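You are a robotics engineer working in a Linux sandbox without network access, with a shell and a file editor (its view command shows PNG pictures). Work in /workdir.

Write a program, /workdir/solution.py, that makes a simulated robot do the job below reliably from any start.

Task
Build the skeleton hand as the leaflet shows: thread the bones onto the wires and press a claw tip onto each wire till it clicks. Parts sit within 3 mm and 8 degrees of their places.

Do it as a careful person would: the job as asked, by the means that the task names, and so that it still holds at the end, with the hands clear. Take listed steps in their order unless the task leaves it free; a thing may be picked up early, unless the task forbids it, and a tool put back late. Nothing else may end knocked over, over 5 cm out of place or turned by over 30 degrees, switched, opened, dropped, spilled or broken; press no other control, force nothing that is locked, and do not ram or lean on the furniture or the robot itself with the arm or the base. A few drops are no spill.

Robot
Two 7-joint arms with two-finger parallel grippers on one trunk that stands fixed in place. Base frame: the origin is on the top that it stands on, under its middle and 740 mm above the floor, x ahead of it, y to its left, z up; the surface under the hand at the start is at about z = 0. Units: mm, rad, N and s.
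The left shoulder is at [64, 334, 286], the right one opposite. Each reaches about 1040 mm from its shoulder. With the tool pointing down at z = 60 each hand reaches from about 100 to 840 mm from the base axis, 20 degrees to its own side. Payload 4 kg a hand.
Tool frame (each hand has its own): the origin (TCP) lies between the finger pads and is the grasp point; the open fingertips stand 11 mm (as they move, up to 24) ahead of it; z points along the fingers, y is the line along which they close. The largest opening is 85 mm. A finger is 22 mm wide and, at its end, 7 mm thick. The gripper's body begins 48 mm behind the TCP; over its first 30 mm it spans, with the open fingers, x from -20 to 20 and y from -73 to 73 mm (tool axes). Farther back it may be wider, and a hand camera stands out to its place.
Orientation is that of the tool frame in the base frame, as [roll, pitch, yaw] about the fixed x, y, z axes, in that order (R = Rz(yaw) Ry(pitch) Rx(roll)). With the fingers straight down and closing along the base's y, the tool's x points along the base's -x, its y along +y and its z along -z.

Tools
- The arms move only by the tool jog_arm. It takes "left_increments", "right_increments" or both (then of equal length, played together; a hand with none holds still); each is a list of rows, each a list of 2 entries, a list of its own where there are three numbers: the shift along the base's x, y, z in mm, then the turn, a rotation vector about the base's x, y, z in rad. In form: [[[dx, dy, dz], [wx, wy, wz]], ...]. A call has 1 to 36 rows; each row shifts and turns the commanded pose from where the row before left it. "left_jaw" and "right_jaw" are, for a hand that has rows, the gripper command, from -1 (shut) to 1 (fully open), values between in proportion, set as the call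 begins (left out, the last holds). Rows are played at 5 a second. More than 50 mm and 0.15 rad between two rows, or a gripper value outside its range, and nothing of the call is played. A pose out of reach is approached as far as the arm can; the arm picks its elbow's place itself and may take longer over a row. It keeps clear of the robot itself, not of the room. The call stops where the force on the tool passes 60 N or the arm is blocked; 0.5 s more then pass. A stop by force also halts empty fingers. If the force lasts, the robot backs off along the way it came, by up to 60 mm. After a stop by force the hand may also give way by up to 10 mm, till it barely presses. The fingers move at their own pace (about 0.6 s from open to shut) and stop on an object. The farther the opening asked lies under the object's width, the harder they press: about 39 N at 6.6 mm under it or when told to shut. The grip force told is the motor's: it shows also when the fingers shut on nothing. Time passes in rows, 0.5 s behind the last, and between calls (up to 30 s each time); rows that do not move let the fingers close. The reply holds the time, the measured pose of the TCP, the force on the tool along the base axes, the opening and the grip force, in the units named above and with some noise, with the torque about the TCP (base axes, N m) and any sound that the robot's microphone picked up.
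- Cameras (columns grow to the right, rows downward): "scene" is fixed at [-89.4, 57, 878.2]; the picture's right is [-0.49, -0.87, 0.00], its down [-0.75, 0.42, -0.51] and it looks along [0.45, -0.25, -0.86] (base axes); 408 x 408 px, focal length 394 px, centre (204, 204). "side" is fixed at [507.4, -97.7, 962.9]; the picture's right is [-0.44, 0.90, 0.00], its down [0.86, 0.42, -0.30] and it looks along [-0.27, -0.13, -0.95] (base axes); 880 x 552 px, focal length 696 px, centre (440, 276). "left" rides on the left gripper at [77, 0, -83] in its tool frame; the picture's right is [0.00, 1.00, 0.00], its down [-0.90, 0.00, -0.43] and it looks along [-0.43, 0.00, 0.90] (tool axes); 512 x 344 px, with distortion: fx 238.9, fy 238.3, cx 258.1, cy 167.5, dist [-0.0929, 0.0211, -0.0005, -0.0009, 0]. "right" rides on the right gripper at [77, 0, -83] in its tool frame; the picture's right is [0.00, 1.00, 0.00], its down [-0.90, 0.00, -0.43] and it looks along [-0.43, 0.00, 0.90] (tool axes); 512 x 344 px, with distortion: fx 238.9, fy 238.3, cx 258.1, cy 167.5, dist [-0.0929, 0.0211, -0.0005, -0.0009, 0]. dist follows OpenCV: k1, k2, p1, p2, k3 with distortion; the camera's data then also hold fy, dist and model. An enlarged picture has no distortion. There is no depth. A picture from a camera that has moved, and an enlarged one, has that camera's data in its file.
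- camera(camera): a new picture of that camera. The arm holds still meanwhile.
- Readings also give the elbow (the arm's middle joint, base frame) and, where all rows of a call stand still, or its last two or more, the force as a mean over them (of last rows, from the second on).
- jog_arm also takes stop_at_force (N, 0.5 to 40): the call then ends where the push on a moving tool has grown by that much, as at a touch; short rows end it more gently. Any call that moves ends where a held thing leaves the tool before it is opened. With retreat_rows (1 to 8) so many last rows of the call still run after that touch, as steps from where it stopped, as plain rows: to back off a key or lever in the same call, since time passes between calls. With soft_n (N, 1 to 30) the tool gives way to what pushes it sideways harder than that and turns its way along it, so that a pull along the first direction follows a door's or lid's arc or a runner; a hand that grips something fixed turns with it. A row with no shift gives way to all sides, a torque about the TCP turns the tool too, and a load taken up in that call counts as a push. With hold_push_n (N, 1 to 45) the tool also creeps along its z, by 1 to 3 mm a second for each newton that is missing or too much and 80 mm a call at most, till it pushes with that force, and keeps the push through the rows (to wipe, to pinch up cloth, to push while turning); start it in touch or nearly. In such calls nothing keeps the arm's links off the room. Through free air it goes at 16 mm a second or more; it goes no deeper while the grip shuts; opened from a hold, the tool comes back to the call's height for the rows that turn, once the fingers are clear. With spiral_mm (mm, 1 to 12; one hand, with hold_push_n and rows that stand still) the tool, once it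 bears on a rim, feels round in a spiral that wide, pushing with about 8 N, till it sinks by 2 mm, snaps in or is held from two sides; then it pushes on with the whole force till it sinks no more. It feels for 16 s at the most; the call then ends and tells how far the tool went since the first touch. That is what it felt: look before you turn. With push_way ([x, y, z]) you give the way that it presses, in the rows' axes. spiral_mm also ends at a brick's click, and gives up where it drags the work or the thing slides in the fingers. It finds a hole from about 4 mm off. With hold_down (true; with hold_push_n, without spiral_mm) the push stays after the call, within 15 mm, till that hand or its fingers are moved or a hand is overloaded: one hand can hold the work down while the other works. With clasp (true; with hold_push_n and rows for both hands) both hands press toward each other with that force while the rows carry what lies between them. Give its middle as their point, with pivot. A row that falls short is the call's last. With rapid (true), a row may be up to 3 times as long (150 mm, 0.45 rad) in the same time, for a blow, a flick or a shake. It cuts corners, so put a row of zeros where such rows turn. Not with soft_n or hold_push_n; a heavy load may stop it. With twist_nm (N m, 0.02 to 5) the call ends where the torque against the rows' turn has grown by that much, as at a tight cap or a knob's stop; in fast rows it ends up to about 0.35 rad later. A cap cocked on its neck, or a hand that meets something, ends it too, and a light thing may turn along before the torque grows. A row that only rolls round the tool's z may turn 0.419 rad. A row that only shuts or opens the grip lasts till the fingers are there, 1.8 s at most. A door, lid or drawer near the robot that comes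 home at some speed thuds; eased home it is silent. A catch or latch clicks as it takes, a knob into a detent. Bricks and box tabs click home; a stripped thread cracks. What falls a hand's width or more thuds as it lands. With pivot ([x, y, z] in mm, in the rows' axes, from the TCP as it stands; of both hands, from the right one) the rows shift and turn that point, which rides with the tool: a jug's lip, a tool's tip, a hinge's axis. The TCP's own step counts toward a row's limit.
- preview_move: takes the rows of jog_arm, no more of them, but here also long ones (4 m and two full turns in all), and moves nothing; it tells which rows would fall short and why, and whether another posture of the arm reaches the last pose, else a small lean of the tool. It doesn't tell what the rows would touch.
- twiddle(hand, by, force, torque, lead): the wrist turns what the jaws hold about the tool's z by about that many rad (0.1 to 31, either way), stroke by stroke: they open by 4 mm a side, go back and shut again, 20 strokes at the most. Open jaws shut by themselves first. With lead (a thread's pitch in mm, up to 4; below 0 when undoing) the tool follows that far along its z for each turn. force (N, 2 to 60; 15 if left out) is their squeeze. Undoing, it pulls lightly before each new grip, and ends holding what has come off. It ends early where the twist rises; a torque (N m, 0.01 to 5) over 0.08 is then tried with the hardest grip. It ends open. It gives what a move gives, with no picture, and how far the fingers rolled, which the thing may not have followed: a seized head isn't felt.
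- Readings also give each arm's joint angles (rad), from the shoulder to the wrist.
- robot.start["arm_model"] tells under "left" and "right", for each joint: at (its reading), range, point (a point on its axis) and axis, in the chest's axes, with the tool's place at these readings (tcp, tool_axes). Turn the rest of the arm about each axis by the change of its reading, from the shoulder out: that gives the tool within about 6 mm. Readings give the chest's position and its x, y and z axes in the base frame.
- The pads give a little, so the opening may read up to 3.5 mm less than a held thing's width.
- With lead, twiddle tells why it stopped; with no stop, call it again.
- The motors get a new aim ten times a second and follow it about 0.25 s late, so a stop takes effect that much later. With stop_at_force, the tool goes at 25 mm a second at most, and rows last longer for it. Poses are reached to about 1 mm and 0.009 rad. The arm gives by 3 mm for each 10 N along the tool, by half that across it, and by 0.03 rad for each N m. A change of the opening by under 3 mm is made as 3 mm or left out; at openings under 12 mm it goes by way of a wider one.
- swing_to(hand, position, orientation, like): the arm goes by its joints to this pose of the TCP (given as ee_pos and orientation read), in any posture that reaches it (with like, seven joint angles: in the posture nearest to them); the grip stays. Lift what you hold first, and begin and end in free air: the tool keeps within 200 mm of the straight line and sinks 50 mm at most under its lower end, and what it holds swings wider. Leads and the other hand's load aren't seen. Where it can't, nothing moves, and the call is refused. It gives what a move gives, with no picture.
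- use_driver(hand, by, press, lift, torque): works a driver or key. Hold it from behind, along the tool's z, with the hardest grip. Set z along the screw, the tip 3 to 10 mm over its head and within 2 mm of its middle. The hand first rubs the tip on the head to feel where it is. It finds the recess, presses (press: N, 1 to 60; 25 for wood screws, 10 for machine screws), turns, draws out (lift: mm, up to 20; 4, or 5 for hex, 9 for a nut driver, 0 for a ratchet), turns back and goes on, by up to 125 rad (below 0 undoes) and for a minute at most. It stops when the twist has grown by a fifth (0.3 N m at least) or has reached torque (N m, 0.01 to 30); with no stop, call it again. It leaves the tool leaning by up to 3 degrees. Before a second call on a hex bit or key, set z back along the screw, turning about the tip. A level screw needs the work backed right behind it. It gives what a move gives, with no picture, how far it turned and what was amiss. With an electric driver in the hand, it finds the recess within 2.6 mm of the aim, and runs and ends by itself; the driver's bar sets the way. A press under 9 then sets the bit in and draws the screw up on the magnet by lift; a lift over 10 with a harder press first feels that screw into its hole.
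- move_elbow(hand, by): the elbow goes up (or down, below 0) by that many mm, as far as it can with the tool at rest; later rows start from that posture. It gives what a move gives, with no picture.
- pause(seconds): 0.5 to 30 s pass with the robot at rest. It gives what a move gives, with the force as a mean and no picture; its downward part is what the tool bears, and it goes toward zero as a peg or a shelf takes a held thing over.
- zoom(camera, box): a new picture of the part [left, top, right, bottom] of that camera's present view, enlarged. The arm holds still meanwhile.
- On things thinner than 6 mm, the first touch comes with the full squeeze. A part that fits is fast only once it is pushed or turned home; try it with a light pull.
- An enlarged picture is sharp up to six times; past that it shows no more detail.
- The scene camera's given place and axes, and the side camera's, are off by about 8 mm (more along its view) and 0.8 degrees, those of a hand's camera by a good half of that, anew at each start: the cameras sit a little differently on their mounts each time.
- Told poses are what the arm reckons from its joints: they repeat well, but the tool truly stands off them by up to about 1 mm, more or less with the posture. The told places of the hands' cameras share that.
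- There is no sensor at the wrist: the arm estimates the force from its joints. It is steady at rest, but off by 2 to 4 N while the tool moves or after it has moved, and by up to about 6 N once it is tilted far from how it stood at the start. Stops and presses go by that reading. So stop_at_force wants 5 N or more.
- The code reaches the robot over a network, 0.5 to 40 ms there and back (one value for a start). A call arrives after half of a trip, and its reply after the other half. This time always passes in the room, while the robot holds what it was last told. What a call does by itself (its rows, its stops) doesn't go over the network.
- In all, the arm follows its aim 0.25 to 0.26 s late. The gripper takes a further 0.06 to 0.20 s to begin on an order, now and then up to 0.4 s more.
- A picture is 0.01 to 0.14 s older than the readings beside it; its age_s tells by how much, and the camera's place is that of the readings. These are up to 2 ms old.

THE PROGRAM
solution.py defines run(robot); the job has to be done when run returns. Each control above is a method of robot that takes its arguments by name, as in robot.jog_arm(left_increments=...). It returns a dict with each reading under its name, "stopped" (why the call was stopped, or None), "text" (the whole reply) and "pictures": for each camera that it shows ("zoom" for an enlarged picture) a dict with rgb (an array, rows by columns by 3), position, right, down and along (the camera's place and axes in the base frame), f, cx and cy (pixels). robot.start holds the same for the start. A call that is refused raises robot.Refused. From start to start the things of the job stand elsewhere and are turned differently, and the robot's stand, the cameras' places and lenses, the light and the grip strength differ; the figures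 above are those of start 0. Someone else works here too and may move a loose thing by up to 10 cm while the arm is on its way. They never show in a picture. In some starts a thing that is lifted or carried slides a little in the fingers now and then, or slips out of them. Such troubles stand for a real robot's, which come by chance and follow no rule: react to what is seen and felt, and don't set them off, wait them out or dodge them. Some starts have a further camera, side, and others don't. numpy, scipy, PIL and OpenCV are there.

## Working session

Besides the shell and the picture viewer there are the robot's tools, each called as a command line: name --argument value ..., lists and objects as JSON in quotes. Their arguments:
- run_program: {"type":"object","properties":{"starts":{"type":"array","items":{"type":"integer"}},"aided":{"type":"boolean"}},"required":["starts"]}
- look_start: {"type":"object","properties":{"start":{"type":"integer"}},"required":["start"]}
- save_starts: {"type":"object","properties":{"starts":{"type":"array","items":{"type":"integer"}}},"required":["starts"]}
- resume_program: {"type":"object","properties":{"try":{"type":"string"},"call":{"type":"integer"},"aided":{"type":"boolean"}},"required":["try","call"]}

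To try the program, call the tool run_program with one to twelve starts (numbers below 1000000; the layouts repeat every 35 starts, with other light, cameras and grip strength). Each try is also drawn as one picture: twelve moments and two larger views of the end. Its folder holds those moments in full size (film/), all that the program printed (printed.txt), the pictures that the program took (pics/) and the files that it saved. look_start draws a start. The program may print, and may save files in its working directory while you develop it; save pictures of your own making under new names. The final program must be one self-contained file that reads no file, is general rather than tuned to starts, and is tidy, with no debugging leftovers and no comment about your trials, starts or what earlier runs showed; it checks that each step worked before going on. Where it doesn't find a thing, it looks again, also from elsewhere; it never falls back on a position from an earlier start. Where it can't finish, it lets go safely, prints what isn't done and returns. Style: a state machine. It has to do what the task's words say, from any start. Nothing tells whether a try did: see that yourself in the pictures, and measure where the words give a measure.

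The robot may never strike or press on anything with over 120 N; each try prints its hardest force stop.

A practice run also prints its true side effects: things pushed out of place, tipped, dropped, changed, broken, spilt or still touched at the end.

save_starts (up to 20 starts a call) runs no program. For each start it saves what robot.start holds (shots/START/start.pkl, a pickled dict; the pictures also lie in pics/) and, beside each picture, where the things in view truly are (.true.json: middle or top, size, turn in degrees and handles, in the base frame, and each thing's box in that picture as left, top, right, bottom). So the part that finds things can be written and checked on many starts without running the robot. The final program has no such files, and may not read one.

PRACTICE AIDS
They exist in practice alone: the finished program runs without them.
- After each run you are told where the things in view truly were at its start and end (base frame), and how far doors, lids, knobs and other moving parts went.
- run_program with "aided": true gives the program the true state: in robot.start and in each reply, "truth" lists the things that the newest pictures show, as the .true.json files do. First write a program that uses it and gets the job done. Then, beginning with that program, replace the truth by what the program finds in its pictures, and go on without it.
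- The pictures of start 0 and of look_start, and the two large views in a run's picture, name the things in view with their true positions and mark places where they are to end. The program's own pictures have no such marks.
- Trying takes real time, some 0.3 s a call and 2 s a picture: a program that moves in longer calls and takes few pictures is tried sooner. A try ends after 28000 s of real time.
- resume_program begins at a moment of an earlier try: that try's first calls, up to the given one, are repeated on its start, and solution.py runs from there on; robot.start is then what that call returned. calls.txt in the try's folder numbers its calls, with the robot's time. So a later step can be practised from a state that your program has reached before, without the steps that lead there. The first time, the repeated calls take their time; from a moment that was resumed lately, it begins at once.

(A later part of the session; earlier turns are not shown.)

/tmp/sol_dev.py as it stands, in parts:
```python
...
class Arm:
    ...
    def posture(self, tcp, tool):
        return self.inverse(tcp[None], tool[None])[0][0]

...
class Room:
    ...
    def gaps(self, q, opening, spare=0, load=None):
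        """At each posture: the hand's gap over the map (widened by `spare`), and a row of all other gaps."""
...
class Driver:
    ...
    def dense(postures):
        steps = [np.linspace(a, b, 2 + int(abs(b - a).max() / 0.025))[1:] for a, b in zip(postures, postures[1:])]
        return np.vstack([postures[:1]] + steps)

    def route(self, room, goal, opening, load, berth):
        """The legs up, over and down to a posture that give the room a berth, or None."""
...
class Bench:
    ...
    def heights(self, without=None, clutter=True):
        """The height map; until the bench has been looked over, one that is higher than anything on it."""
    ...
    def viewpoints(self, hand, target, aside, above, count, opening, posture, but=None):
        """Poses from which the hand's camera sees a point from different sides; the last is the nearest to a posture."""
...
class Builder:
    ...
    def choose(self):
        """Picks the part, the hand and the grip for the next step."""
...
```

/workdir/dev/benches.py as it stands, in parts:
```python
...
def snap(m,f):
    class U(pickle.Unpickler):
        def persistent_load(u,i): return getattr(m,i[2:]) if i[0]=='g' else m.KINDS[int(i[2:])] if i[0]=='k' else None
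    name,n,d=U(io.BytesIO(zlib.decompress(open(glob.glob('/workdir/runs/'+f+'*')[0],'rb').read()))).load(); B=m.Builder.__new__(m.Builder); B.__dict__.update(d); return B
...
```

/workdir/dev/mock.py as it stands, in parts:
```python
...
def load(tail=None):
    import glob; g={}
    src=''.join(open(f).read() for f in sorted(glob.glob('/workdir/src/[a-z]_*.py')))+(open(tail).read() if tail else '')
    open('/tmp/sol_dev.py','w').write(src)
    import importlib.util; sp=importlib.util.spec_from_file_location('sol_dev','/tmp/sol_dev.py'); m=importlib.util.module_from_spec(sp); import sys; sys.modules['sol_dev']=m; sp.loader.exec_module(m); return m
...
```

View /workdir/runs/027_start19/film.png

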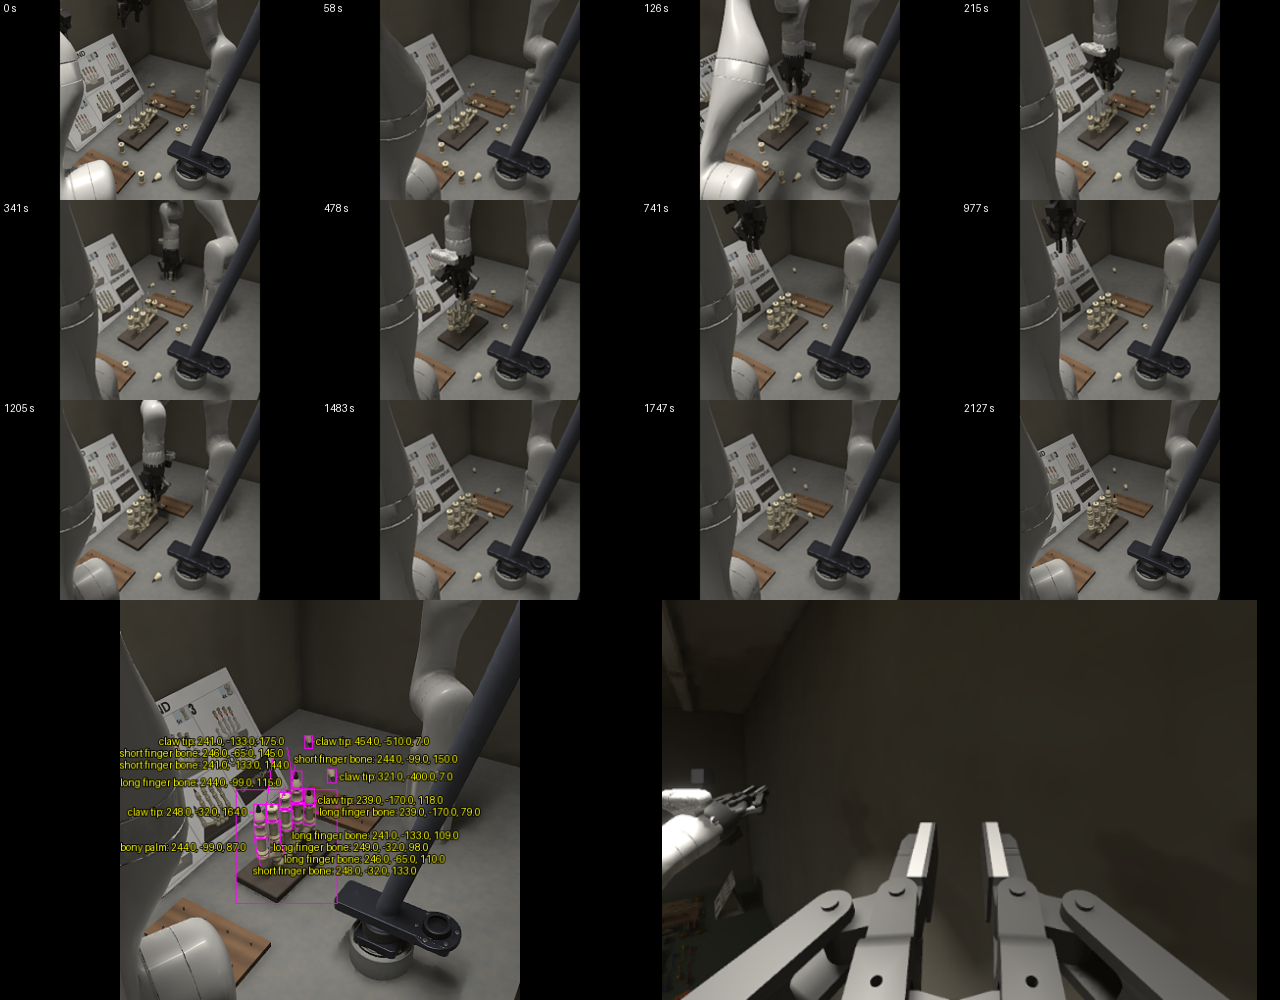

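```bash
cd /workdir && cat src/a_geometry.py; grep -n "CHOOSE\|NUDGE\|TROUBLE\|grip \|SURVEY\|SEARCH\|palm \[" runs/027_start19/log.txt | grep -v refit | sed 's/  */ /g; s/\[ /[/g; s/ cpu.*//' | tail -46 | cut -c1-200
```

```text
"""Builds the skeleton hand: threads the bones onto the wires and clicks a claw onto each.

Lengths are in mm and angles in rad; places are in the base frame unless said otherwise.
"""
import collections
import itertools

import cv2
import numpy as np
from scipy import ndimage
from scipy.optimize import least_squares
from scipy.spatial.transform import Rotation

HANDS = ("right", "left")
UP = np.array([0.0, 0.0, 1.0])


# ------------------------------------------------------------------ geometry

def unit(v):
    return v / np.maximum(np.linalg.norm(v, axis=-1, keepdims=True), 1e-9)


def dot(a, b):
    return (a * b).sum(-1)


def wrap(angle):
    return (angle + np.pi) % (2 * np.pi) - np.pi


def heading(azimuth, elevation=0.0):
    azimuth, elevation = np.broadcast_arrays(azimuth, elevation)
    level = np.cos(elevation)
    return np.stack([level * np.cos(azimuth), level * np.sin(azimuth), np.sin(elevation)], -1)


def turn(rotation_vector):
    return Rotation.from_rotvec(rotation_vector).as_matrix()


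def turn_between(start, end):
    return Rotation.from_matrix(end @ np.swapaxes(start, -1, -2)).as_rotvec()


def tool_axes(yaw, tilt=0.0):
    """The tool pointing down, closing level across `yaw`, its back leaning toward `yaw` by `tilt`."""
    yaw, tilt = np.broadcast_arrays(yaw, tilt)
    return np.stack([-heading(yaw, -tilt), heading(yaw + np.pi / 2), -heading(yaw, np.pi / 2 - tilt)], -1)


def circle(count):
    return np.arange(count) * 2 * np.pi / count


def segment_distance(points, a, b):
    share = np.clip(dot(points - a, b - a) / dot(b - a, b - a), 0, 1)
    return np.linalg.norm(points - a - share[..., None] * (b - a), axis=-1)


def lattice(*axes):
    return np.stack(np.meshgrid(*axes, indexing="ij"), -1).reshape(-1, len(axes))


def disc(radius):
    size = 2 * int(np.ceil(radius)) + 1
    return cv2.getStructuringElement(cv2.MORPH_ELLIPSE, (size, size))


# ------------------------------------------------------------------ the robot's body

CAMERA_PLACE = np.array([77.0, 0.0, -83.0])
PAD_HALF_WIDTH = 11.0
PAD_LENGTH = 37.5
LINK_RADIUS = 50.0
PARKED = np.array([0.8, 0.0, 0.0, 0.6, 0.0, 0.6, 0.0])
TRUNK = [((0, 0, 0), (0, 0, 60), 55), ((55, 0, 95), (-90, 0, 95), 32),
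         ((10, 0, 100), (-160, 0, 850), 28), ((-130, -60, 900), (-130, 60, 900), 85)]
HAND_BALLS = np.array([(0, 0, 0, 30), (0, 32, -65, 38), (0, -32, -65, 38), (-20, 0, -105, 42), (83, 0, -102, 24),
                       (50, 18, -160, 34), (50, -18, -160, 34), (0, 0, -160, 46), (0, 0, -230, 48),
                       (0, 0, -310, 55)], float)


def fingertip(opening):
    """How far the fingertips stand ahead of the TCP."""
    return np.sqrt(57.5 ** 2 - (opening / 2 - 5.4) ** 2) - 33.0


def finger_boxes(opening):
    """The two fingers as boxes (least corner, greatest corner) in the tool frame."""
    tip, half = fingertip(opening), opening / 2
    boxes = []
    for width, thickness, back, front in ((PAD_HALF_WIDTH, 7.5, 8, 0), (PAD_HALF_WIDTH, 14, PAD_LENGTH, 8),
                                          (13.5, 25, 46, 30), (19.5, 33, 66, 44)):
        boxes.append(((-width, half, tip - back), (width, half + thickness, tip - front)))
        boxes.append(((-width, -half - thickness, tip - back), (width, -half, tip - front)))
    return np.array(boxes)


BODY_BOXES = np.array([((-20, -68, -95), (20, 68, -48)), ((-56, -17, -122), (-30, 17, -87)),
                       ((38, -16, -121), (102, 16, -83)), ((0, -46, -175), (80, 46, -145))], float)


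def box_skin(low, high, step):
    points = lattice(*[np.linspace(a, b, int(np.ceil((b - a) / step)) + 1) for a, b in zip(low, high)])
    return points[(np.isclose(points, low) | np.isclose(points, high)).any(1)]


def finger_skin(opening):
    """Points on the fingers, for one opening or for each of several."""
    opening = np.asarray(opening, float)[..., None, None]
    return FINGER_SKIN + (opening - 20) / 2 * np.sign(FINGER_SKIN) * (0, 1, 0) + (fingertip(opening) - PAD_FRONT) * UP


PAD_FRONT = float(fingertip(20))
FINGER_SKIN = np.vstack([box_skin(*box, 5.5 if i < 4 else 10) for i, box in enumerate(finger_boxes(20))])
BODY_SKIN = np.vstack([box_skin(*box, 17) for box in BODY_BOXES]
                      + [(38 if z > -130 else 46) * heading(circle(14)) + z * UP for z in range(-80, -260, -22)])


class Arm:
    """The kinematics of one arm."""

    def __init__(self, name, start):
        model = start["arm_model"][name]
        axes, chest = np.array(start["chest axes"]).T, np.array(start["chest position"])
        self.name = name
        self.rest = np.array(model["at"])
        self.low, self.high = np.array(model["range"]).T
        self.points = np.array(model["point"]) @ axes.T + chest
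        self.axes = unit(np.array(model["axis"]) @ axes.T)
        self.tcp = axes @ model["tcp"] + chest
        self.tool = Rotation.from_matrix(axes @ np.array(model["tool_axes"]).T).as_matrix()
        tcp, tool, points, axes = (x[0] for x in self.forward(np.zeros(7)))
        self.upright_tool = tool
        self.signs = np.sign(axes[:, 1] + axes[:, 2])
        self.shoulder = np.r_[points[0, :2], points[1, 2]]
        self.upper, self.fore = points[3, 2] - points[1, 2], points[5, 2] - points[3, 2]
        self.hand_length, self.offset = tcp[2] - points[5, 2], points[5, 1] - points[0, 1]

    def forward(self, q):
        """TCP, tool axes, joint places and joint axes for each row of joint angles."""
        q = np.atleast_2d(q)
        rotation, shift = np.tile(np.eye(3), (len(q), 1, 1)), np.zeros((len(q), 3))
        points, axes = np.empty((2, len(q), 7, 3))
        for j in range(7):
            points[:, j], axes[:, j] = rotation @ self.points[j] + shift, rotation @ self.axes[j]
            rotation = rotation @ turn((q[:, j, None] - self.rest[j]) * self.axes[j])
            shift = points[:, j] - rotation @ self.points[j]
        return rotation @ self.tcp + shift, rotation @ self.tool, points, axes

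    def inverse(self, tcp, tool):
        """Elbow-up joint angles for each pose, and how far they stay from limits and singular postures."""
        x, y, z = (tcp - self.hand_length * tool[:, :, 2] - self.shoulder).T
        out = np.sqrt(np.maximum(x * x + y * y - self.offset ** 2, 1))
        q1 = np.arctan2(y, x) - np.arctan2(self.offset, out)
        cosine = (out * out + z * z - self.upper ** 2 - self.fore ** 2) / (2 * self.upper * self.fore)
        q4 = np.arccos(np.clip(cosine, -1, 1))
        q2 = np.arctan2(out, z) - np.arctan2(self.fore * np.sin(q4), self.upper + self.fore * np.cos(q4))
        forearm = turn(q1[:, None] * UP) @ turn((q2 + q4)[:, None] * [0, 1, 0])
        wrist = np.swapaxes(forearm, 1, 2) @ tool @ self.upright_tool.T
        q5 = np.arctan2(wrist[:, 1, 2], wrist[:, 0, 2])
        q6 = np.arccos(np.clip(wrist[:, 2, 2], -1, 1))
        q7 = np.arctan2(wrist[:, 2, 1], -wrist[:, 2, 0])
        slack = np.min([2.3 - abs(q1), 2.0 - abs(q2), 2 * (2.48 - q4), q4 - 0.4, 2.7 - abs(q5), q6 - 0.2, 1.98 - q6,
                        2.92 - abs(q7), (out - 120) / 200], axis=0)
        return np.c_[q1, q2, 0 * q1, q4, q5, q6, q7] * self.signs, slack

    def posture(self, tcp, tool):
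        return self.inverse(tcp[None], tool[None])[0][0]

    def follow(self, q, tcp, tool):
        """The joint angles nearest to q that reach the pose, or None."""
        for _ in range(15):
            place, axes, points, joints = (x[0] for x in self.forward(q))
            error = np.r_[(tcp - place) / 300, turn_between(axes, tool)]
            if np.linalg.norm(error) < 0.002:
                return q
            jacobian = np.c_[np.cross(joints, place - points) / 300, joints].T
            step = jacobian.T @ np.linalg.solve(jacobian @ jacobian.T + 1e-3 * np.eye(6), error)
            q = np.clip(q + step * min(1, 0.3 / abs(step).max()), self.low + 0.02, self.high - 0.02)
        return None

    def capsules(self, q):
        """The arm as (end, end, radius)."""
        tcp, tool, points, _ = (x[0] for x in self.forward(q))
        camera = tcp + tool @ (60, 0, -130)
        return [(self.shoulder * (1, 1, 0), self.shoulder, LINK_RADIUS), (self.shoulder, points[3], LINK_RADIUS + 5),
                (points[3], points[5], LINK_RADIUS), (points[5], tcp - 110 * tool[:, 2], LINK_RADIUS),
                (tcp - 60 * tool[:, 2], tcp - 20 * tool[:, 2], 65), (camera, camera + 1, 55)]
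587:[1311] t=1514 CHOOSE left ('claw tip', 4)
588: grip right lay part [85.02 56.1 9.12] [0.28 0.92 -0.28] tcp [87.44 63.9 26.83] tilt -35 y [0.96 -0.3 ] 34.0 None fail 2.0
597: grip right lay part [86.19 57.67 9.12] [0.3 0.91 -0.28] tcp [87.96 63.15 26.83] tilt -35 y [0.95 -0.31] 34.0 None fail 2.0
612:[1333] t=1556 CHOOSE right ('claw tip', 4)
613: grip right stand part [415.68 210.71 9.13] [-0.96 -0.02 -0.28] tcp [403.14 210.49 23.56] tilt 55 y [0.02 -1. ] 34.0 None fail 2.3
617: grip right stand part [417.32 211.43 9.13] [-0.96 -0.03 -0.28] tcp [404.78 211.05 23.56] tilt 55 y [0.03 -1. ] 34.0 None fail 2.3
632:[1355] t=1600 CHOOSE right ('claw tip', 4)
633: grip right mount part [459.83 -428.39 10.2 ] [0. 0. 1.] tcp [459.83 -428.39 28.32] tilt 0 y [-0.26 -0.97] 34.0 None fail 2.6
642: grip right mount part [461.69 -425.03 10.2 ] [0. 0. 1.] tcp [461.69 -425.03 28.32] tilt 0 y [-0.26 -0.97] 34.0 None fail 2.6
666:[1385] t=1639 CHOOSE right ('claw tip', 1)
667: grip right lay part [263.25 -407.65 11.08] [0.3 0.87 -0.39] tcp [256.31 -427.63 26.83] tilt -35 y [-0.94 0.33] 34.0 None fail 8.3
671: grip right lay part [263.49 -408.21 9.12] [0.29 0.92 -0.28] tcp [258.2 -424.71 26.83] tilt -35 y [-0.95 0.3 ] 34.0 None fail 8.3
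684:[1403] t=1664 CHOOSE right ('claw tip', 1)
685: grip left stand part [327.78 -405.88 9.11] [-0.69 0.67 -0.28] tcp [317.68 -395.99 23.56] tilt 55 y [-0.7 -0.71] 34.0 None fail 8.6
687: TROUBLE there is no clear way for the arm [387.1 662.3 1078.4] [-0.09 -0.02 0.66 0.62 0.06 0.6 -0.02]
689:[1404] t=1672 SEARCH left ('claw tip', 1)
690: TROUBLE there is no clear way for the arm [387.1 662.3 1078.4] [-0.09 -0.02 0.66 0.62 0.06 0.6 -0.02]
692:[1404] t=1672 SURVEY left ('claw tip', 1)
693: palm [243.93 -98.93 -0.71] 1.493 [595. -680.] c(203 -231 9|-0.28) c(327 -405 9|-0.28) c(460 -516 9|-0.28)
694:[1486] t=1729 CHOOSE right ('claw tip', 1)
695: grip left span part [203.08 -230.61 9.13] [-0.96 0.02 -0.28] tcp [196.71 -224.47 22.42] tilt 0 y [-1. 0.02] 52.195511024981435 None fail 0.0
699: grip left span part [202.77 -230.1 9.13] [-0.96 0.03 -0.28] tcp [196.48 -223.88 22.42] tilt 0 y [-1. 0.03] 52.19519784478432 None fail 0.0
715:[1509] t=1787 CHOOSE left ('claw tip', 1)
716: grip left lay part [129.9 -142.41 9.13] [0.69 -0.67 -0.28] tcp [126.91 -139.5 24.92] tilt 0 y [-0.7 -0.72] 34.0 None fail 0.3
720: grip left lay part [128.98 -141.45 9.13] [0.69 -0.67 -0.28] tcp [126. -138.52 25.65] tilt 0 y [-0.7 -0.71] 34.0 None fail 0.3
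736:[1531] t=1824 CHOOSE left ('claw tip', 1)
737: grip left lay part [129.89 -141.8 9.12] [0.67 0.69 -0.28] tcp [126.98 -144.8 27.14] tilt 0 y [-0.72 0.7 ] 34.0 None fail 0.6
741: grip left lay part [128.98 -142.7 9.13] [0.68 0.68 -0.28] tcp [126.02 -145.66 27.14] tilt 0 y [-0.71 0.71] 34.0 None fail 0.6
756:[1552] t=1859 CHOOSE left ('claw tip', 1)
757: grip left lay part [130.18 -142.02 9.12] [-0.01 0.96 -0.28] tcp [130.22 -146.2 27.14] tilt 0 y [-1. -0.01] 34.0 None fail 0.9
761: grip left lay part [130.28 -142.41 9.12] [0. 0.96 -0.28] tcp [130.26 -146.59 27.14] tilt 0 y [-1. 0.] 34.0 None fail 0.9
779:[1575] t=1888 CHOOSE left ('claw tip', 1)
780: grip right stand part [327.85 33.86 9.13] [-0.37 0.89 -0.28] tcp [323.02 45.43 23.56] tilt 55 y [-0.92 -0.39] 34.0 None fail 1.2
784: grip right stand part [328.39 33.55 9.13] [-0.37 0.89 -0.28] tcp [323.58 45.13 23.56] tilt 55 y [-0.92 -0.38] 34.0 None fail 1.2
797:[1594] t=1926 CHOOSE right ('claw tip', 1)
798: grip right mount part [415.82 -384.41 10.2 ] [0. 0. 1.] tcp [415.82 -384.41 28.32] tilt 0 y [-0.71 0.71] 34.0 None fail 1.5
807: grip right mount part [415.55 -384.3 10.2 ] [-0. 0. 1.] tcp [415.55 -384.3 28.32] tilt 0 y [-0.71 0.71] 34.0 None fail 1.5
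848:[1641] t=1986 CHOOSE right ('claw tip', 3)
849:[1641] t=1986 SURVEY right ('claw tip', 3)
850: palm [244.07 -98.87 -0.61] 1.499 [595. -680.] c(327 -406 9|-0.28) c(460 -516 9|-0.28) s(326 328 10|-0.00) s(328 301 14|1.00)
851:[1718] t=2037 CHOOSE left ('claw tip', 3)
852:[1718] t=2037 SURVEY left ('claw tip', 3)
853: palm [244.4 -99.06 0.62] 1.497 [595. -680.] c(327 -406 9|-0.28) c(460 -516 9|-0.28)
854:[1787] t=2104 CHOOSE right ('claw tip', 3)
855:[1787] t=2104 SURVEY right ('claw tip', 3)
856: palm [244.4 -99.06 0.62] 1.497 [595. -680.] c(327 -406 9|-0.28) c(460 -516 9|-0.28)
```

```bash
cd /workdir && cat > /tmp/a.py <<'E'
from dev.benches import *
m=load()
for f in ('0480_choose','1044_choose','1403_choose'):
    B=snap(m,'027_start19/snap/'+f); b=B.bench
    B.take_turn=lambda h: setattr(B,'hand',h)
    B.choose(); G=B.grip; print(G.hand,G.purpose,G.tcp)
    arm=B.driver.arms[G.hand]; q=arm.posture(G.tcp,G.tool); print('q',q*arm.signs, 'shoulder',arm.shoulder)
    room=b.room(G.hand,b.heights())
    B.driver.state=dict(B.driver.state); B.driver.state[G.hand+'_joint angles']=m.PARKED*arm.signs
    for tcp,tool in b.viewpoints(G.hand,B.part.place,55,215,2,34,q,B.part)+[(G.tcp+48*m.UP,G.tool)]:
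        g=arm.posture(tcp,tool); print(' goal',tcp,g*arm.signs,room.gaps(g[None],34), [B.driver.route(room,g,34,None,be) is not None for be in m.BERTHS])
        for az in (0.4,-0.4,-0.9,-1.2,-1.5):
            home=np.array([az,0.05,0,1.65,0,1.4])*arm.signs[:6]
            over=B.driver.dense([m.PARKED*arm.signs,np.r_[home,0],np.r_[home,g[6]],g]); h,o=room.gaps(over,34); print('   ',az,h.min(),o.min(0))
E
./py /tmp/a.py
```

```text
left stand [ 451.54 -507.12   24.28]
q [-1.25  1.41 -0.    0.67  1.19  0.4  -1.44] shoulder [ 60.1 329.9 285.8]
 goal [ 333.32 -406.09  219.44] [-1.24  1.06 -0.    0.45  0.07  1.29 -0.2 ] (array([193.43]), array([[257.16, 235.2 , 192.35, 197.73, 144.53,  96.54, 175.33, 354.91, 451.99, 475.07, 353.08, 323.96, 167.23, 367.99]])) [False, False, False]
    0.4 -20.01903683309475 [ 161.56  208.05 -111.    197.73  144.53   96.54  175.33  342.83  337.74  404.19  353.08  323.96  167.23  236.31]
    -0.4 94.35211535206487 [257.16 208.05 -55.82 197.73 144.53  96.54 175.33 294.84 282.91 349.69 353.08 323.96 167.23 236.31]
    -0.9 193.42659434740943 [257.16 208.05 -73.18 197.73 144.53  96.54 170.33 238.61 237.94 307.67 310.61 271.75 167.23 229.51]
    -1.2 155.80971312705537 [257.16 208.05 -76.01 197.73 117.97  94.22 122.59 209.19 208.4  276.92 251.85 217.49 132.65 201.49]
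    -1.5 193.42659434740943 [257.16 208.05 -75.66 197.73  55.03  15.83  66.43 199.36 185.19 249.74 211.1  189.24  33.95 159.  ]
 goal [ 428.59 -351.09  219.44] [-1.08  1.   -0.    0.58  0.01  1.21 -0.03] (array([66.54]), array([[233.04, 240.38,  97.09, 252.71, 229.86, 195.61, 256.05, 365.39, 422.88, 457.85, 393.13, 361.16, 219.03, 382.71]])) [False, False, False]
    0.4 -44.733716824099346 [ 134.9   208.05 -115.29  252.71  229.86  195.61  256.05  362.61  350.13  417.45  393.13  361.16  219.03  236.31]
    -0.4 23.028811858565813 [202.93 208.05 -55.82 252.71 229.86 195.61 256.05 308.33 293.21 364.09 393.13 361.16 219.03 236.31]
    -0.9 66.53507732679134 [233.04 208.05 -73.18 252.71 227.03 195.61 226.79 250.77 237.94 313.04 310.61 271.75 219.03 231.04]
    -1.2 66.53507732679134 [233.04 208.05 -76.01 252.71 165.58 140.14 159.2  220.59 208.4  276.92 251.86 217.5  132.65 202.84]
    -1.5 66.53507732679134 [233.04 208.05 -75.66 252.71  92.79  57.49  99.9  199.36 185.19 249.74 211.11 189.24  33.95 159.71]
 goal [ 451.54 -507.12   72.28] [-1.25  1.32 -0.    0.7   1.09  0.42 -1.33] (array([49.22]), array([[100.51, 277.82,  98.55, 128.09,  93.78,  88.94, 324.36, 483.56, 558.3 , 588.57, 265.36, 232.25, 158.01, 457.36]])) [False, False, False]
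    0.4 -139.59686326518752 [ -44.52  204.8  -205.96  128.09   93.78   88.94  324.36  404.78  379.22  452.71  265.36  232.25  158.01  236.31]
    -0.4 -116.09397970687368 [ 45.65 204.8  -74.88 128.09  93.78  88.94 309.08 336.62 308.3  391.79 265.36 232.25 158.01 236.31]
    -0.9 -77.39015276325524 [100.51 204.8  -73.18 128.09  93.78  88.94 240.32 259.4  237.94 313.04 265.36 232.25 158.01 230.18]
    -1.2 44.72746776857982 [100.51 204.8  -76.01 128.09  93.78  88.94 163.53 224.81 208.4  276.92 251.84 217.48 132.65 203.02]
    -1.5 49.22470524145433 [100.51 204.8  -75.66 128.09  74.57  23.66 102.7  199.36 185.19 249.74 211.1  189.11  33.95 159.71]
left stand [ 265.91 -394.12   23.56]
q [-1.02  1.16 -0.    1.35 -1.66  0.72  2.34] shoulder [ 60.1 329.9 285.8]
 goal [ 367.75 -331.45  106.72] [-1.    1.08 -0.    0.76 -0.34  1.15  1.21] (array([53.72]), array([[ 92.74, 244.82, 104.21, 272.34, 192.95, 195.48, 332.65, 424.6 , 454.38, 498.25, 366.79, 343.04, 243.04, 426.49]])) [False, False, False]
    0.4 -112.02749504045543 [ 31.67 206.19 -70.53 272.34 192.95 195.48 332.65 398.38 379.22 451.42 366.79 343.04 243.04 236.31]
    -0.4 -3.0182959142643995 [ 88.8  206.19 -55.82 272.34 192.95 195.48 332.65 334.21 308.3  389.7  366.79 343.04 243.04 236.31]
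    -0.9 47.14037961345966 [ 92.74 206.19 -73.18 272.34 192.62 182.69 258.03 259.4  237.94 313.04 310.61 271.51 222.84 231.7 ]
    -1.2 53.7191840158612 [ 92.74 206.19 -76.01 272.34 126.6   95.8  183.8  224.81 208.4  276.92 251.86 217.4  128.78 203.21]
    -1.5 53.7191840158612 [ 92.74 206.19 -75.66 272.34  57.61  14.25 123.98 199.36 185.19 249.74 210.92 188.41  25.58 159.71]
 goal [ 252.19 -311.61  141.13] [-1.28  1.03 -0.    0.72 -0.    1.4   0.82] (array([97.54]), array([[239.92, 227.07, 262.26, 257.61,  56.93,  51.  , 198.36, 376.74, 453.11, 483.21, 293.76, 276.26, 154.79, 349.18]])) [False, False, False]
    0.4 -37.0924805372254 [130.57 208.05 -29.85 257.61  56.93  51.   198.36 358.71 350.46 415.38 293.76 276.26 154.79 236.31]
    -0.4 97.544390655975 [239.92 208.05 -55.82 257.61  56.93  51.   198.36 312.61 299.55 367.33 293.76 276.26 154.79 236.31]
    -0.9 97.544390655975 [239.92 208.05 -73.18 257.61  56.93  51.   182.65 255.77 237.94 313.04 293.76 271.74 154.79 228.84]
    -1.2 97.544390655975 [239.92 208.05 -76.01 257.61  56.93  48.58 135.8  224.81 208.4  276.92 251.86 217.5  130.66 202.21]
    -1.5 -12.589346166996734 [239.92 208.05 -75.66 257.61  17.36 -14.89  83.94 199.36 185.19 249.74 211.11 189.24  33.43 159.71]
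 goal [ 265.91 -394.12   71.56] [-1.02  1.07 -0.    1.37 -1.58  0.71  2.23] (array([49.09]), array([[ 98.32, 269.02, 166.02, 240.89,  95.8 , 142.85, 343.47, 418.55, 449.79, 492.94, 310.14, 275.21, 237.99, 418.05]])) [False, False, False]
    0.4 -42.859210078386084 [-14.48 188.25 -11.61 240.89  95.8  142.85 343.47 396.45 379.22 448.32 310.14 275.21 237.99 236.31]
    -0.4 49.087506153768004 [ 98.32 188.25 -55.82 240.89  95.8  141.97 343.47 342.94 308.3  397.56 310.14 275.21 237.99 236.31]
    -0.9 49.087506153768004 [ 98.32 188.25 -73.18 240.89  70.21  73.75 279.2  259.4  237.94 313.04 249.16 213.5  178.46 231.58]
    -1.2 43.292063872822396 [ 98.32 188.25 -76.01 240.89   1.02  10.94 210.72 224.81 208.4  276.92 204.72 177.48  92.56 203.21]
    -1.5 -190.05001797079075 [ 83.42 188.25 -75.66 240.89 -61.51 -39.43 163.04 199.36 185.19 249.74 176.94 165.37   2.69 159.71]
left stand [ 317.68 -395.99   23.56]
q [-1.43  1.13 -0.    1.43  2.    0.58 -2.49] shoulder [ 60.1 329.9 285.8]
 goal [ 242.49 -368.15  122.14] [-1.36  0.91 -0.    1.08  0.14  0.82 -0.39] (array([96.1]), array([[252.47, 263.21, 283.2 , 235.74,  45.  ,  17.26, 200.76, 361.78, 429.28, 456.59, 306.45, 291.42, 130.33, 298.2 ]])) [False, False, False]
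    0.4 -68.85828011737588 [117.17 208.05 -68.44 235.74  45.    17.26 200.76 349.83 351.84 409.58 306.45 291.42 130.33 236.31]
    -0.4 92.81852119302398 [233.8  208.05 -55.82 235.74  45.    17.26 200.76 323.68 308.3  378.47 306.45 291.42 130.33 236.31]
    -0.9 93.80800383882624 [207.95 208.05 -73.18 235.74  45.    17.26 182.82 259.4  237.94 313.04 306.45 268.17 130.33 226.22]
    -1.2 96.10173193259058 [226.2  208.05 -76.01 235.74  45.    17.26 146.72 224.81 208.4  276.92 251.08 215.45 130.33 202.67]
    -1.5 96.10173193259058 [252.47 208.05 -75.66 235.74   4.21  -0.77 109.27 199.36 185.19 249.74 208.53 184.97  33.95 159.71]
 goal [ 290.05 -320.59  122.14] [-1.34  0.9  -0.    1.12  0.32  0.91 -0.99] (array([84.04]), array([[240.48, 258.33, 228.99, 289.95,  66.58,  28.68, 205.87, 359.01, 423.09, 451.38, 301.21, 281.56, 136.1 , 296.7 ]])) [False, False, False]
    0.4 -71.87838892365589 [114.91 208.05 -54.49 289.95  66.58  28.68 205.87 349.9  352.2  409.74 301.21 281.56 136.1  236.31]
    -0.4 84.04312557226274 [195.73 208.05 -55.82 289.95  66.58  28.68 205.87 325.66 308.3  380.14 301.21 281.56 136.1  236.31]
    -0.9 84.04312557226274 [189.86 208.05 -73.18 289.95  66.58  28.68 189.52 259.4  237.94 313.04 301.21 270.59 136.1  226.43]
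    -1.2 84.04312557226274 [199.59 208.05 -76.01 289.95  66.58  28.68 152.89 224.81 208.4  276.92 251.83 216.35 132.65 202.85]
    -1.5 84.04312557226274 [240.48 208.05 -75.66 289.95  46.73  24.75 114.43 199.36 185.19 249.74 209.   184.02  33.95 159.71]
 goal [ 317.68 -395.99   71.56] [-1.43  1.04 -0.    1.45  1.89  0.55 -2.36] (array([48.6]), array([[117.55, 273.65, 232.12, 239.47,  18.63,  18.51, 260.81, 390.76, 475.65, 498.52, 197.15, 180.05, 103.89, 323.64]])) [False, False, False]
    0.4 -139.12166655828304 [  25.85  183.64 -120.13  239.47   18.63   18.51  260.81  363.17  361.7   418.37  197.15  180.05  103.89  236.31]
    -0.4 -94.27436911846458 [ 52.72 183.64 -55.82 239.47  18.63  18.51 260.81 342.94 308.3  397.56 197.15 180.05 103.89 236.31]
    -0.9 17.710737947016025 [ 66.22 183.64 -73.18 239.47  18.63  18.51 241.06 259.4  237.94 313.04 197.15 180.05 103.89 226.08]
    -1.2 41.84477725360672 [ 86.01 183.64 -76.01 239.47  18.63  18.16 187.49 224.81 208.4  276.92 197.15 180.05 103.89 202.88]
    -1.5 48.603569372707 [117.55 183.64 -75.66 239.47  18.26  13.38 150.98 199.36 185.19 249.74 197.15 180.05  33.95 159.71]
```

```bash
cd /workdir && grep -n "TROUBLE\|grip \|SURVEY\|SEARCH\|palm \[" runs/027_start28/log.txt | grep -v refit | sed 's/  */ /g; s/\[ /[/g; s/ cpu.*//' | awk 'NR<4 || NR%2==1' | cut -c1-170; grep -n -B22 -A6 "TROUBLE" runs/027_start21/log.txt | sed 's/  */ /g; s/\[ /[/g; s/ cpu.*//' | cut -c1-190
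```

```text
2:[2] t=3 SURVEY right ('long bone', 0)
3: palm [159.57 -158.97 0.33] -1.284 [645. -730.] c(176 29 9|-0.28) c(269 -442 9|-0.28) c(299 219 9|-0.28) c(350 -24 9|-0.28) c(398 -405 9|-0.28) s(295 -127 14|1.00) l(31
5: grip left mount part [316.27 -275.41 21. ] [0. 0. 1.] tcp [316.27 -275.41 26.92] tilt 0 y [-1. 0.] 36.0 None fail 0.0
35: grip left mount part [340.23 -72.45 21. ] [0. 0. 1.] tcp [340.23 -72.45 26.92] tilt 0 y [-0.71 -0.71] 36.0 None fail 0.0
67: grip left mount part [370.25 -204.1 21. ] [0. 0. 1.] tcp [370.25 -204.1 26.92] tilt 0 y [-0.87 -0.5 ] 36.0 None fail 0.0
98: grip left mount part [396.22 -257.16 21. ] [0. 0. 1.] tcp [396.22 -257.16 26.92] tilt 0 y [-0.5 0.87] 36.0 None fail 0.0
130: grip left mount part [364.47 163.24 21. ] [0. 0. 1.] tcp [364.47 163.24 26.92] tilt 0 y [-0.97 -0.26] 36.0 None fail 0.0
162: grip left mount part [289.16 -177.48 13.5 ] [0. 0. 1.] tcp [289.16 -177.48 26.92] tilt 0 y [-0.71 -0.71] 36.0 None fail 0.0
205: grip left mount part [295.08 -126.5 13.5 ] [0. 0. 1.] tcp [295.08 -126.5 26.92] tilt 0 y [-0.71 -0.71] 36.0 None fail 0.0
234: grip left mount part [328.34 -185.47 13.5 ] [0. 0. 1.] tcp [328.34 -185.47 26.92] tilt 0 y [-0.87 -0.5 ] 36.0 None fail 0.0
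264: grip left mount part [262.11 -308.15 25.5 ] [0. 0. 1.] tcp [262.11 -308.15 38.92] tilt 0 y [-0.71 -0.71] 36.0 None fail 0.0
296: grip left lay part [176.34 28.96 9.11] [0.82 0.5 -0.28] tcp [177.17 29.46 27.54] tilt -35 y [0.52 -0.85] 34.0 None fail 0.0
318: grip left stand part [327.7 -163.87 9.13] [0.37 0.89 -0.28] tcp [332.5 -152.28 23.56] tilt 55 y [-0.92 0.38] 34.0 None fail 0.3
339: grip left mount part [284.07 -164.28 10.2 ] [0. 0. 1.] tcp [284.07 -164.28 28.32] tilt 0 y [-0.87 -0.5 ] 34.0 None fail 0.6
349: palm [159.81 -158.33 0.69] -1.294 [645. -730.] c(269 -442 9|-0.28) c(299 219 9|-0.28) c(350 -24 9|-0.28) c(398 -405 9|-0.28) c(306 -140 9|-0.28)
355: grip left stand part [306.53 -140.17 9.11] [0.62 0.74 -0.28] tcp [315.37 -129.56 25.57] tilt -45 y [0.77 -0.64] 34.0 None fail 1.1
375: grip left mount part [329.04 -228.27 10.2 ] [-0. -0. 1.] tcp [329.04 -228.27 28.32] tilt 0 y [-0.71 0.71] 34.0 None fail 1.4
422: grip left lay part [350.57 -23.88 9.12] [0.93 0.23 -0.28] tcp [342.63 -25.85 28.64] tilt 0 y [0.24 -0.97] 30.0 None fail 0.0
445: grip left stand part [328.9 -76.65 9.12] [-0.38 -0.88 -0.28] tcp [323.5 -89.37 25.57] tilt -45 y [-0.92 0.39] 34.0 None fail 0.3
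468: grip left mount part [327.17 -79.19 10.2 ] [0. -0. 1.] tcp [327.17 -79.19 28.32] tilt 0 y [-0.5 -0.87] 34.0 None fail 0.6
521: grip right lay part [269.06 -442.43 9.13] [-0.84 0.47 -0.28] tcp [279.98 -448.49 27.94] tilt -20 y [-0.49 -0.87] 34.0 None fail 0.0
529: grip left lay part [398.22 -404.17 9.13] [-0.84 0.47 -0.28] tcp [396.68 -403.31 26.83] tilt 35 y [-0.49 -0.87] 34.0 None fail 0.0
551: grip left stand part [372.19 -472.59 9.12] [-0.03 0.96 -0.28] tcp [371.85 -460.06 23.56] tilt 55 y [-1. -0.03] 34.0 None fail 0.3
575:[666] t=824 SEARCH left ('claw tip', 1)
578: grip left stand part [295.78 -198.38 9.12] [-0.05 0.96 -0.28] tcp [295.11 -184.58 25.57] tilt -45 y [1. 0.05] 34.0 None fail 1.1
599: grip left mount part [327.73 -230.3 10.2 ] [0. 0. 1.] tcp [327.73 -230.3 28.32] tilt 0 y [-0.71 0.71] 34.0 None fail 1.4
640: grip right lay part [268.9 -442.59 9.1 ] [-0.84 0.46 -0.28] tcp [279.83 -448.63 27.93] tilt -20 y [-0.48 -0.88] 34.0 None fail 1.0
663: grip left stand part [261.92 -494.29 9.13] [0.38 0.88 -0.28] tcp [266.82 -482.75 23.56] tilt 55 y [-0.92 0.39] 34.0 None fail 1.3
686: grip left mount part [306.12 -230.61 10.2 ] [0. 0. 1.] tcp [306.12 -230.61 28.32] tilt 0 y [-0.71 0.71] 34.0 None fail 1.6
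729: grip left shift part [299.08 218.95 9.11] [0.39 -0.88 -0.28] tcp [302.36 211.6 26.67] tilt -12 y [-0.91 -0.41] 33.960289185565216 None fail 0.0
752: grip left stand part [350.2 -75.14 9.12] [-0.37 -0.89 -0.28] tcp [344.94 -87.92 25.57] tilt -45 y [-0.92 0.38] 34.0 None fail 0.3
761: grip left lay part [349.58 -74.74 9.11] [-0.56 -0.78 -0.28] tcp [352.01 -71.33 25.63] tilt 0 y [-0.81 0.58] 34.0 None fail 0.8
781: grip left stand part [349.86 -76.68 9.12] [-0.37 -0.89 -0.28] tcp [344.49 -89.41 25.57] tilt -45 y [-0.92 0.39] 34.0 None fail 1.1
801: grip left mount part [349.05 -80.51 10.2 ] [-0. 0. 1.] tcp [349.05 -80.51 28.32] tilt 0 y [-0.71 0.71] 34.0 None fail 1.4
569- fit refit_held [754] d [0.04 0.21 0.1 ] r [0.16 0.1 0. ] like [0.63]
570- fit refit_palm [752, 754] d [0.82 0.28 -0.91] r [0.04 0.09 0.64] like [0.94, 0.95]
571- fit refit_held [757] d [-0.27 0.02 -0.14] r [0.01 0.01 0. ] like [0.58]
572- fit palm_stays [757] d [0.51 -0.04 0. ] r [0. 0. 0.26] like [0.96]
573-[758] t=943 PUSH_ON left ('claw tip', 1)
574- move 759 [255.3, 12.9, 194.0] F [1.1, -1.6, 2.4] w 18.8 depth 2.1 stopped in row 9 (left hand): the force on the tool changed by as much 
575- move 760 [255.1, 13.0, 190.6] F [1.0, -1.1, 1.7] w 18.8 depth 5.4 stopped in row 11 (left hand): the force on the tool changed by as muc 
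576- move 761 [254.4, 13.5, 190.4] F [1.2, 0.0, 2.0] w 33.6 corner 166.1 
577- move 762 [253.9, 13.6, 232.2] F [0.8, -1.7, 1.3] w 33.6 corner 207.9 
578-[762] t=950 CHECK left ('claw tip', 1)
579- fit refit_palm [764, 766] d [-0.82 -0.36 1.81] r [0.03 0.02 -0.05] like [0.91, 0.92]
580- fills 0.88
581- fills 0.88
582- fit check [764, 766] d [0.44 0.46 2.26] r [-2.53 -1.56 -0. ] like [0.79, 0.74]
583-[766] t=954 PRESS left ('claw tip', 1)
584- move 768 [253.5, 15.5, 228.6] F [0.9, -1.7, 2.5] w 0.0 corner 204.3 
585- move 769 [253.5, 15.4, 229.0] F [1.0, -1.6, 2.5] w 0.0 corner 204.7 
586- move 770 [254.1, 14.6, 220.9] F [1.7, 0.4, 4.1] w 0.0 corner 196.6 stopped in row 11 (left hand): the force on the tool changed by as muc 
587- move 771 [254.2, 14.4, 220.6] F [2.6, 0.4, 10.9] w 0.0 corner 196.3 
588- move 772 [254.2, 11.7, 220.1] F [1.0, 0.1, 17.5] w 0.0 corner 195.7 
589- move 773 [255.4, 11.9, 220.0] F [0.7, -1.0, 23.2] w 0.0 corner 195.6 
590- move 774 [254.3, 13.7, 216.5] F [0.5, -0.1, 3.2] w 0.0 corner 192.1 stopped in row 2 (left hand): the force on the tool passed its limit a ['heard: snap']
591: TROUBLE stopped in row 2 (left hand): the force on the tool passed its limit at 60 N (the readings are from after the stop); the commanded pose is now the measured one [254.3 13.7 216.5
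592-[774] t=964 RECOVER left ('claw tip', 1)
593- move 775 [254.4, 13.7, 216.3] F [1.1, -0.4, 1.0] w 32.8 corner 191.9 
594- move 776 [254.6, 13.1, 249.7] F [0.8, -0.6, 1.6] w 32.8 corner 225.3 
595-[776] t=966 CHECK left ('claw tip', 1)
596- fit refit_palm [778, 780] d [0.18 -0.14 -0.49] r [0.02 0.03 -0.32] like [0.93, 0.92]
597- fills 0.80
```

View /workdir/runs/027_start28/film.png

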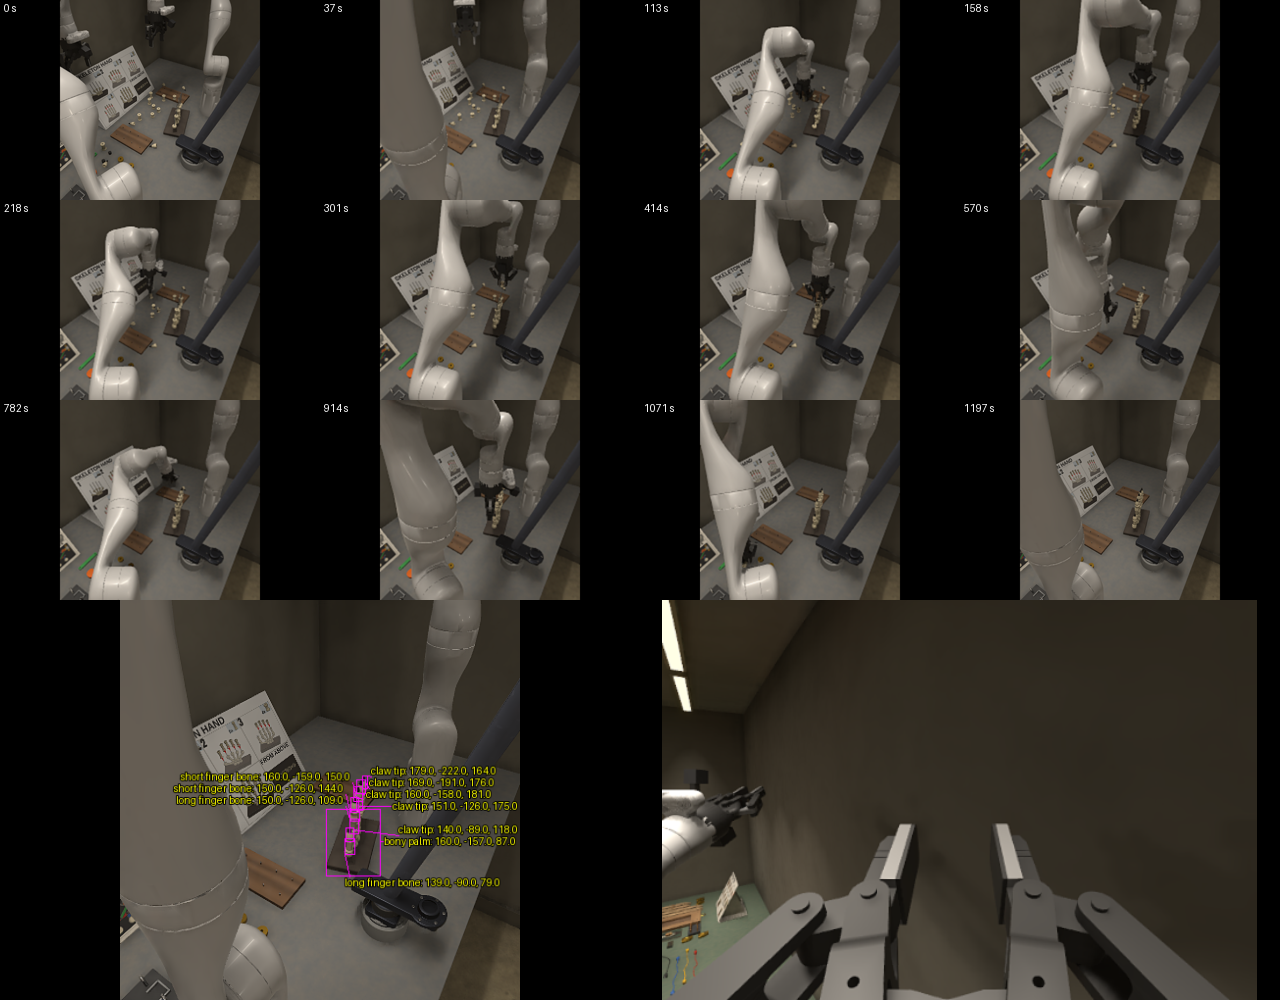

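```bash
cd /workdir && grep -n "364.47\|299.08" runs/027_start28/log.txt | head; W=200 ./lv 027_start28 255 275 | head -40; sed -n 725,752p runs/027_start28/log.txt | sed 's/  */ /g; s/\[ /[/g; s/ cpu.*//' | cut -c1-190; ./py - <<'E'
import json,glob
for f in glob.glob('shots/28/pics/*.true.json')+glob.glob('shots/28/*.true.json'):
    d=json.load(open(f)); d=d if isinstance(d,list) else d.get('things',d)
    print(f,[ (t['name'],t.get('middle') or t.get('top')) for t in d if 'cap' in t['name'] or 'bone' not in t['name'] and 'claw' not in t['name']])
E
```

```text
130:   grip left mount part [364.47 163.24  21.  ] [0. 0. 1.] tcp [364.47 163.24  26.92] tilt 0 y [-0.97 -0.26] 36.0 None fail 0.0 cpu 0.2
729:   grip left shift part [299.08 218.95   9.11] [ 0.39 -0.88 -0.28] tcp [302.36 211.6   26.67] tilt -12 y [-0.91 -0.41] 33.960289185565216 None fail 0.0 cpu 0.9
[255] t=283 CHOOSE left ('short bone', 4)
 grip left mount part [289.16 -177.48 13.5 ] [0. 0. 1.] tcp [289.16 -177.48 26.92] tilt 0 y [-0.71 -0.71] 36.0 None fail 0.0
[255] t=283 INSPECT left ('short bone', 4)
 fit inspect [257, 259] d [0.42 0.82 0.35] r [-0.15 -0.12 -0.18] like [0.9, 0.93]
 fit inspect [257, 259] d [-0.04 0.04 0. ] r [-0. -0. -0.43] like [0.9, 0.93]
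 grip left mount part [289.53 -176.63 13.5 ] [-0. 0. 1.] tcp [289.53 -176.63 26.92] tilt 0 y [-0.71 -0.71] 36.0 None fail 0.0
[259] t=288 PICK left ('short bone', 4)
 fit pick [261] d [-0.07 0.16 0.08] r [-0.24 -0.12 0. ] like [0.88]
 move 263 [289.4, -176.9, 30.6] F [-1.7, -1.4, 0.2] w 36.5 corner 6.3 
 move 264 [289.4, -176.1, 31.7] F [-1.6, -1.0, 0.3] w 36.5 corner 7.4 
 move 265 [289.5, -176.2, 30.7] F [-1.4, -1.3, 0.2] w 36.5 corner 6.4 
 move 266 [289.8, -176.6, 30.6] F [-1.8, -1.1, 0.2] w 36.5 corner 6.3 
 move 267 [289.2, -176.2, 27.7] F [-1.1, -0.6, 0.9] w 36.5 corner 3.4 
 move 268 [289.9, -176.9, 27.6] F [-1.2, -0.5, 0.9] w 20.3 corner 3.2 
[269] t=298 CARRY left ('short bone', 4)
[269] t=298 AIM left ('short bone', 4)
 fit refit_held [271] d [0.04 -0.19 -0.25] r [0.01 0.13 0. ] like [0.69]
 fit refit_held [273] d [-0.24 -0.13 -0.05] r [-0.02 -0.08 0. ] like [0.61]
 fit refit_palm [271, 273] d [0.55 -0.36 0.67] r [-0.01 -0. 0.14] like [0.96, 0.89]
 fit refit_held [276] d [0.04 0.01 -0.1 ] r [0. 0.08 -0. ] like [0.61]
 fit palm_stays [276] d [-0.16 -0.52 0. ] r [0. -0. 0.17] like [0.87]
 fills 0.71
 fills 0.77
 fit check [821, 823] d [-0.09 0.21 -0.23] r [-2.41 -1.7 -0.01] like [0.79, 0.8]
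[823] t=1058 CHOOSE left ('claw tip', 2)
 grip left shift part [299.08 218.95 9.11] [0.39 -0.88 -0.28] tcp [302.36 211.6 26.67] tilt -12 y [-0.91 -0.41] 33.960289185565216 None fail 0.0
[823] t=1058 INSPECT left ('claw tip', 2)
 fit inspect [825, 827] d [0.21 -0.77 -0.17] r [0.08 1.92 0.59] like [0.96, 0.92]
 fit inspect [825, 827] d [-0.01 0.04 -0. ] r [0. 0. 0.02] like [0.96, 0.92]
 grip left shift part [299.28 218.23 9.11] [0.39 -0.88 -0.28] tcp [306.51 211.06 26.67] tilt -12 y [-0.78 -0.63] 35.38963219103151 None fail 0.0
[827] t=1063 PICK left ('claw tip', 2)
 fit pick [829] d [0.22 0.58 0.05] r [-0.01 -0.03 0.09] like [0.89]
 move 831 [306.7, 212.3, 30.7] F [-1.2, -1.5, 1.1] w 35.9 corner 4.6 
 move 832 [306.9, 211.0, 30.6] F [-0.9, -1.5, 1.2] w 35.9 corner 4.5 
 move 833 [306.8, 211.1, 30.5] F [-0.9, -1.5, 1.0] w 35.9 corner 4.4 
 move 834 [306.4, 212.1, 30.4] F [-1.0, -1.1, 0.1] w 35.9 corner 4.3 
 move 835 [307.0, 212.5, 27.6] F [-0.2, -0.6, 1.0] w 35.9 corner 1.5 
 move 836 [307.5, 211.6, 27.7] F [0.0, -0.5, 1.5] w 19.6 corner 1.6 
[837] t=1075 CARRY left ('claw tip', 2)
[837] t=1075 SET_DOWN left ('claw tip', 2)
 fit refit_held [839] d [-1.09 -0.09 -0.72] r [0.02 0.4 0.09] like [0.61]
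 move 840 [345.3, -86.0, 30.1] F [-0.5, -0.2, 0.6] w 19.6 corner 4.0 
 move 841 [345.6, -87.2, 31.8] F [-1.1, -0.8, 0.2] w 19.6 corner 5.7 
 move 842 [345.7, -87.4, 29.5] F [0.1, -1.2, 0.4] w 19.6 corner 3.4 
 move 843 [344.8, -86.8, 31.0] F [-0.6, -1.7, -0.3] w 19.6 corner 4.9 
 move 844 [345.7, -86.0, 27.2] F [-0.7, -1.1, 2.2] w 19.6 corner 1.1 
 move 845 [345.8, -85.9, 25.8] F [0.1, -1.4, -0.5] w 33.2 corner -0.3 
[846] t=1086 CHOOSE left ('claw tip', 2)
 grip left stand part [350.2 -75.14 9.12] [-0.37 -0.89 -0.28] tcp [344.94 -87.92 25.57] tilt -45 y [-0.92 0.38] 34.0 None fail 0.3
shots/28/pics/000_side.true.json [('bony palm', None), ('leaflet', None)]
shots/28/pics/000_scene.true.json [('bony palm', None), ('leaflet', None)]
shots/28/pics/000_right.true.json [('bony palm', None), ('leaflet', None)]
shots/28/pics/000_left.true.json [('bony palm', None), ('leaflet', None)]
```

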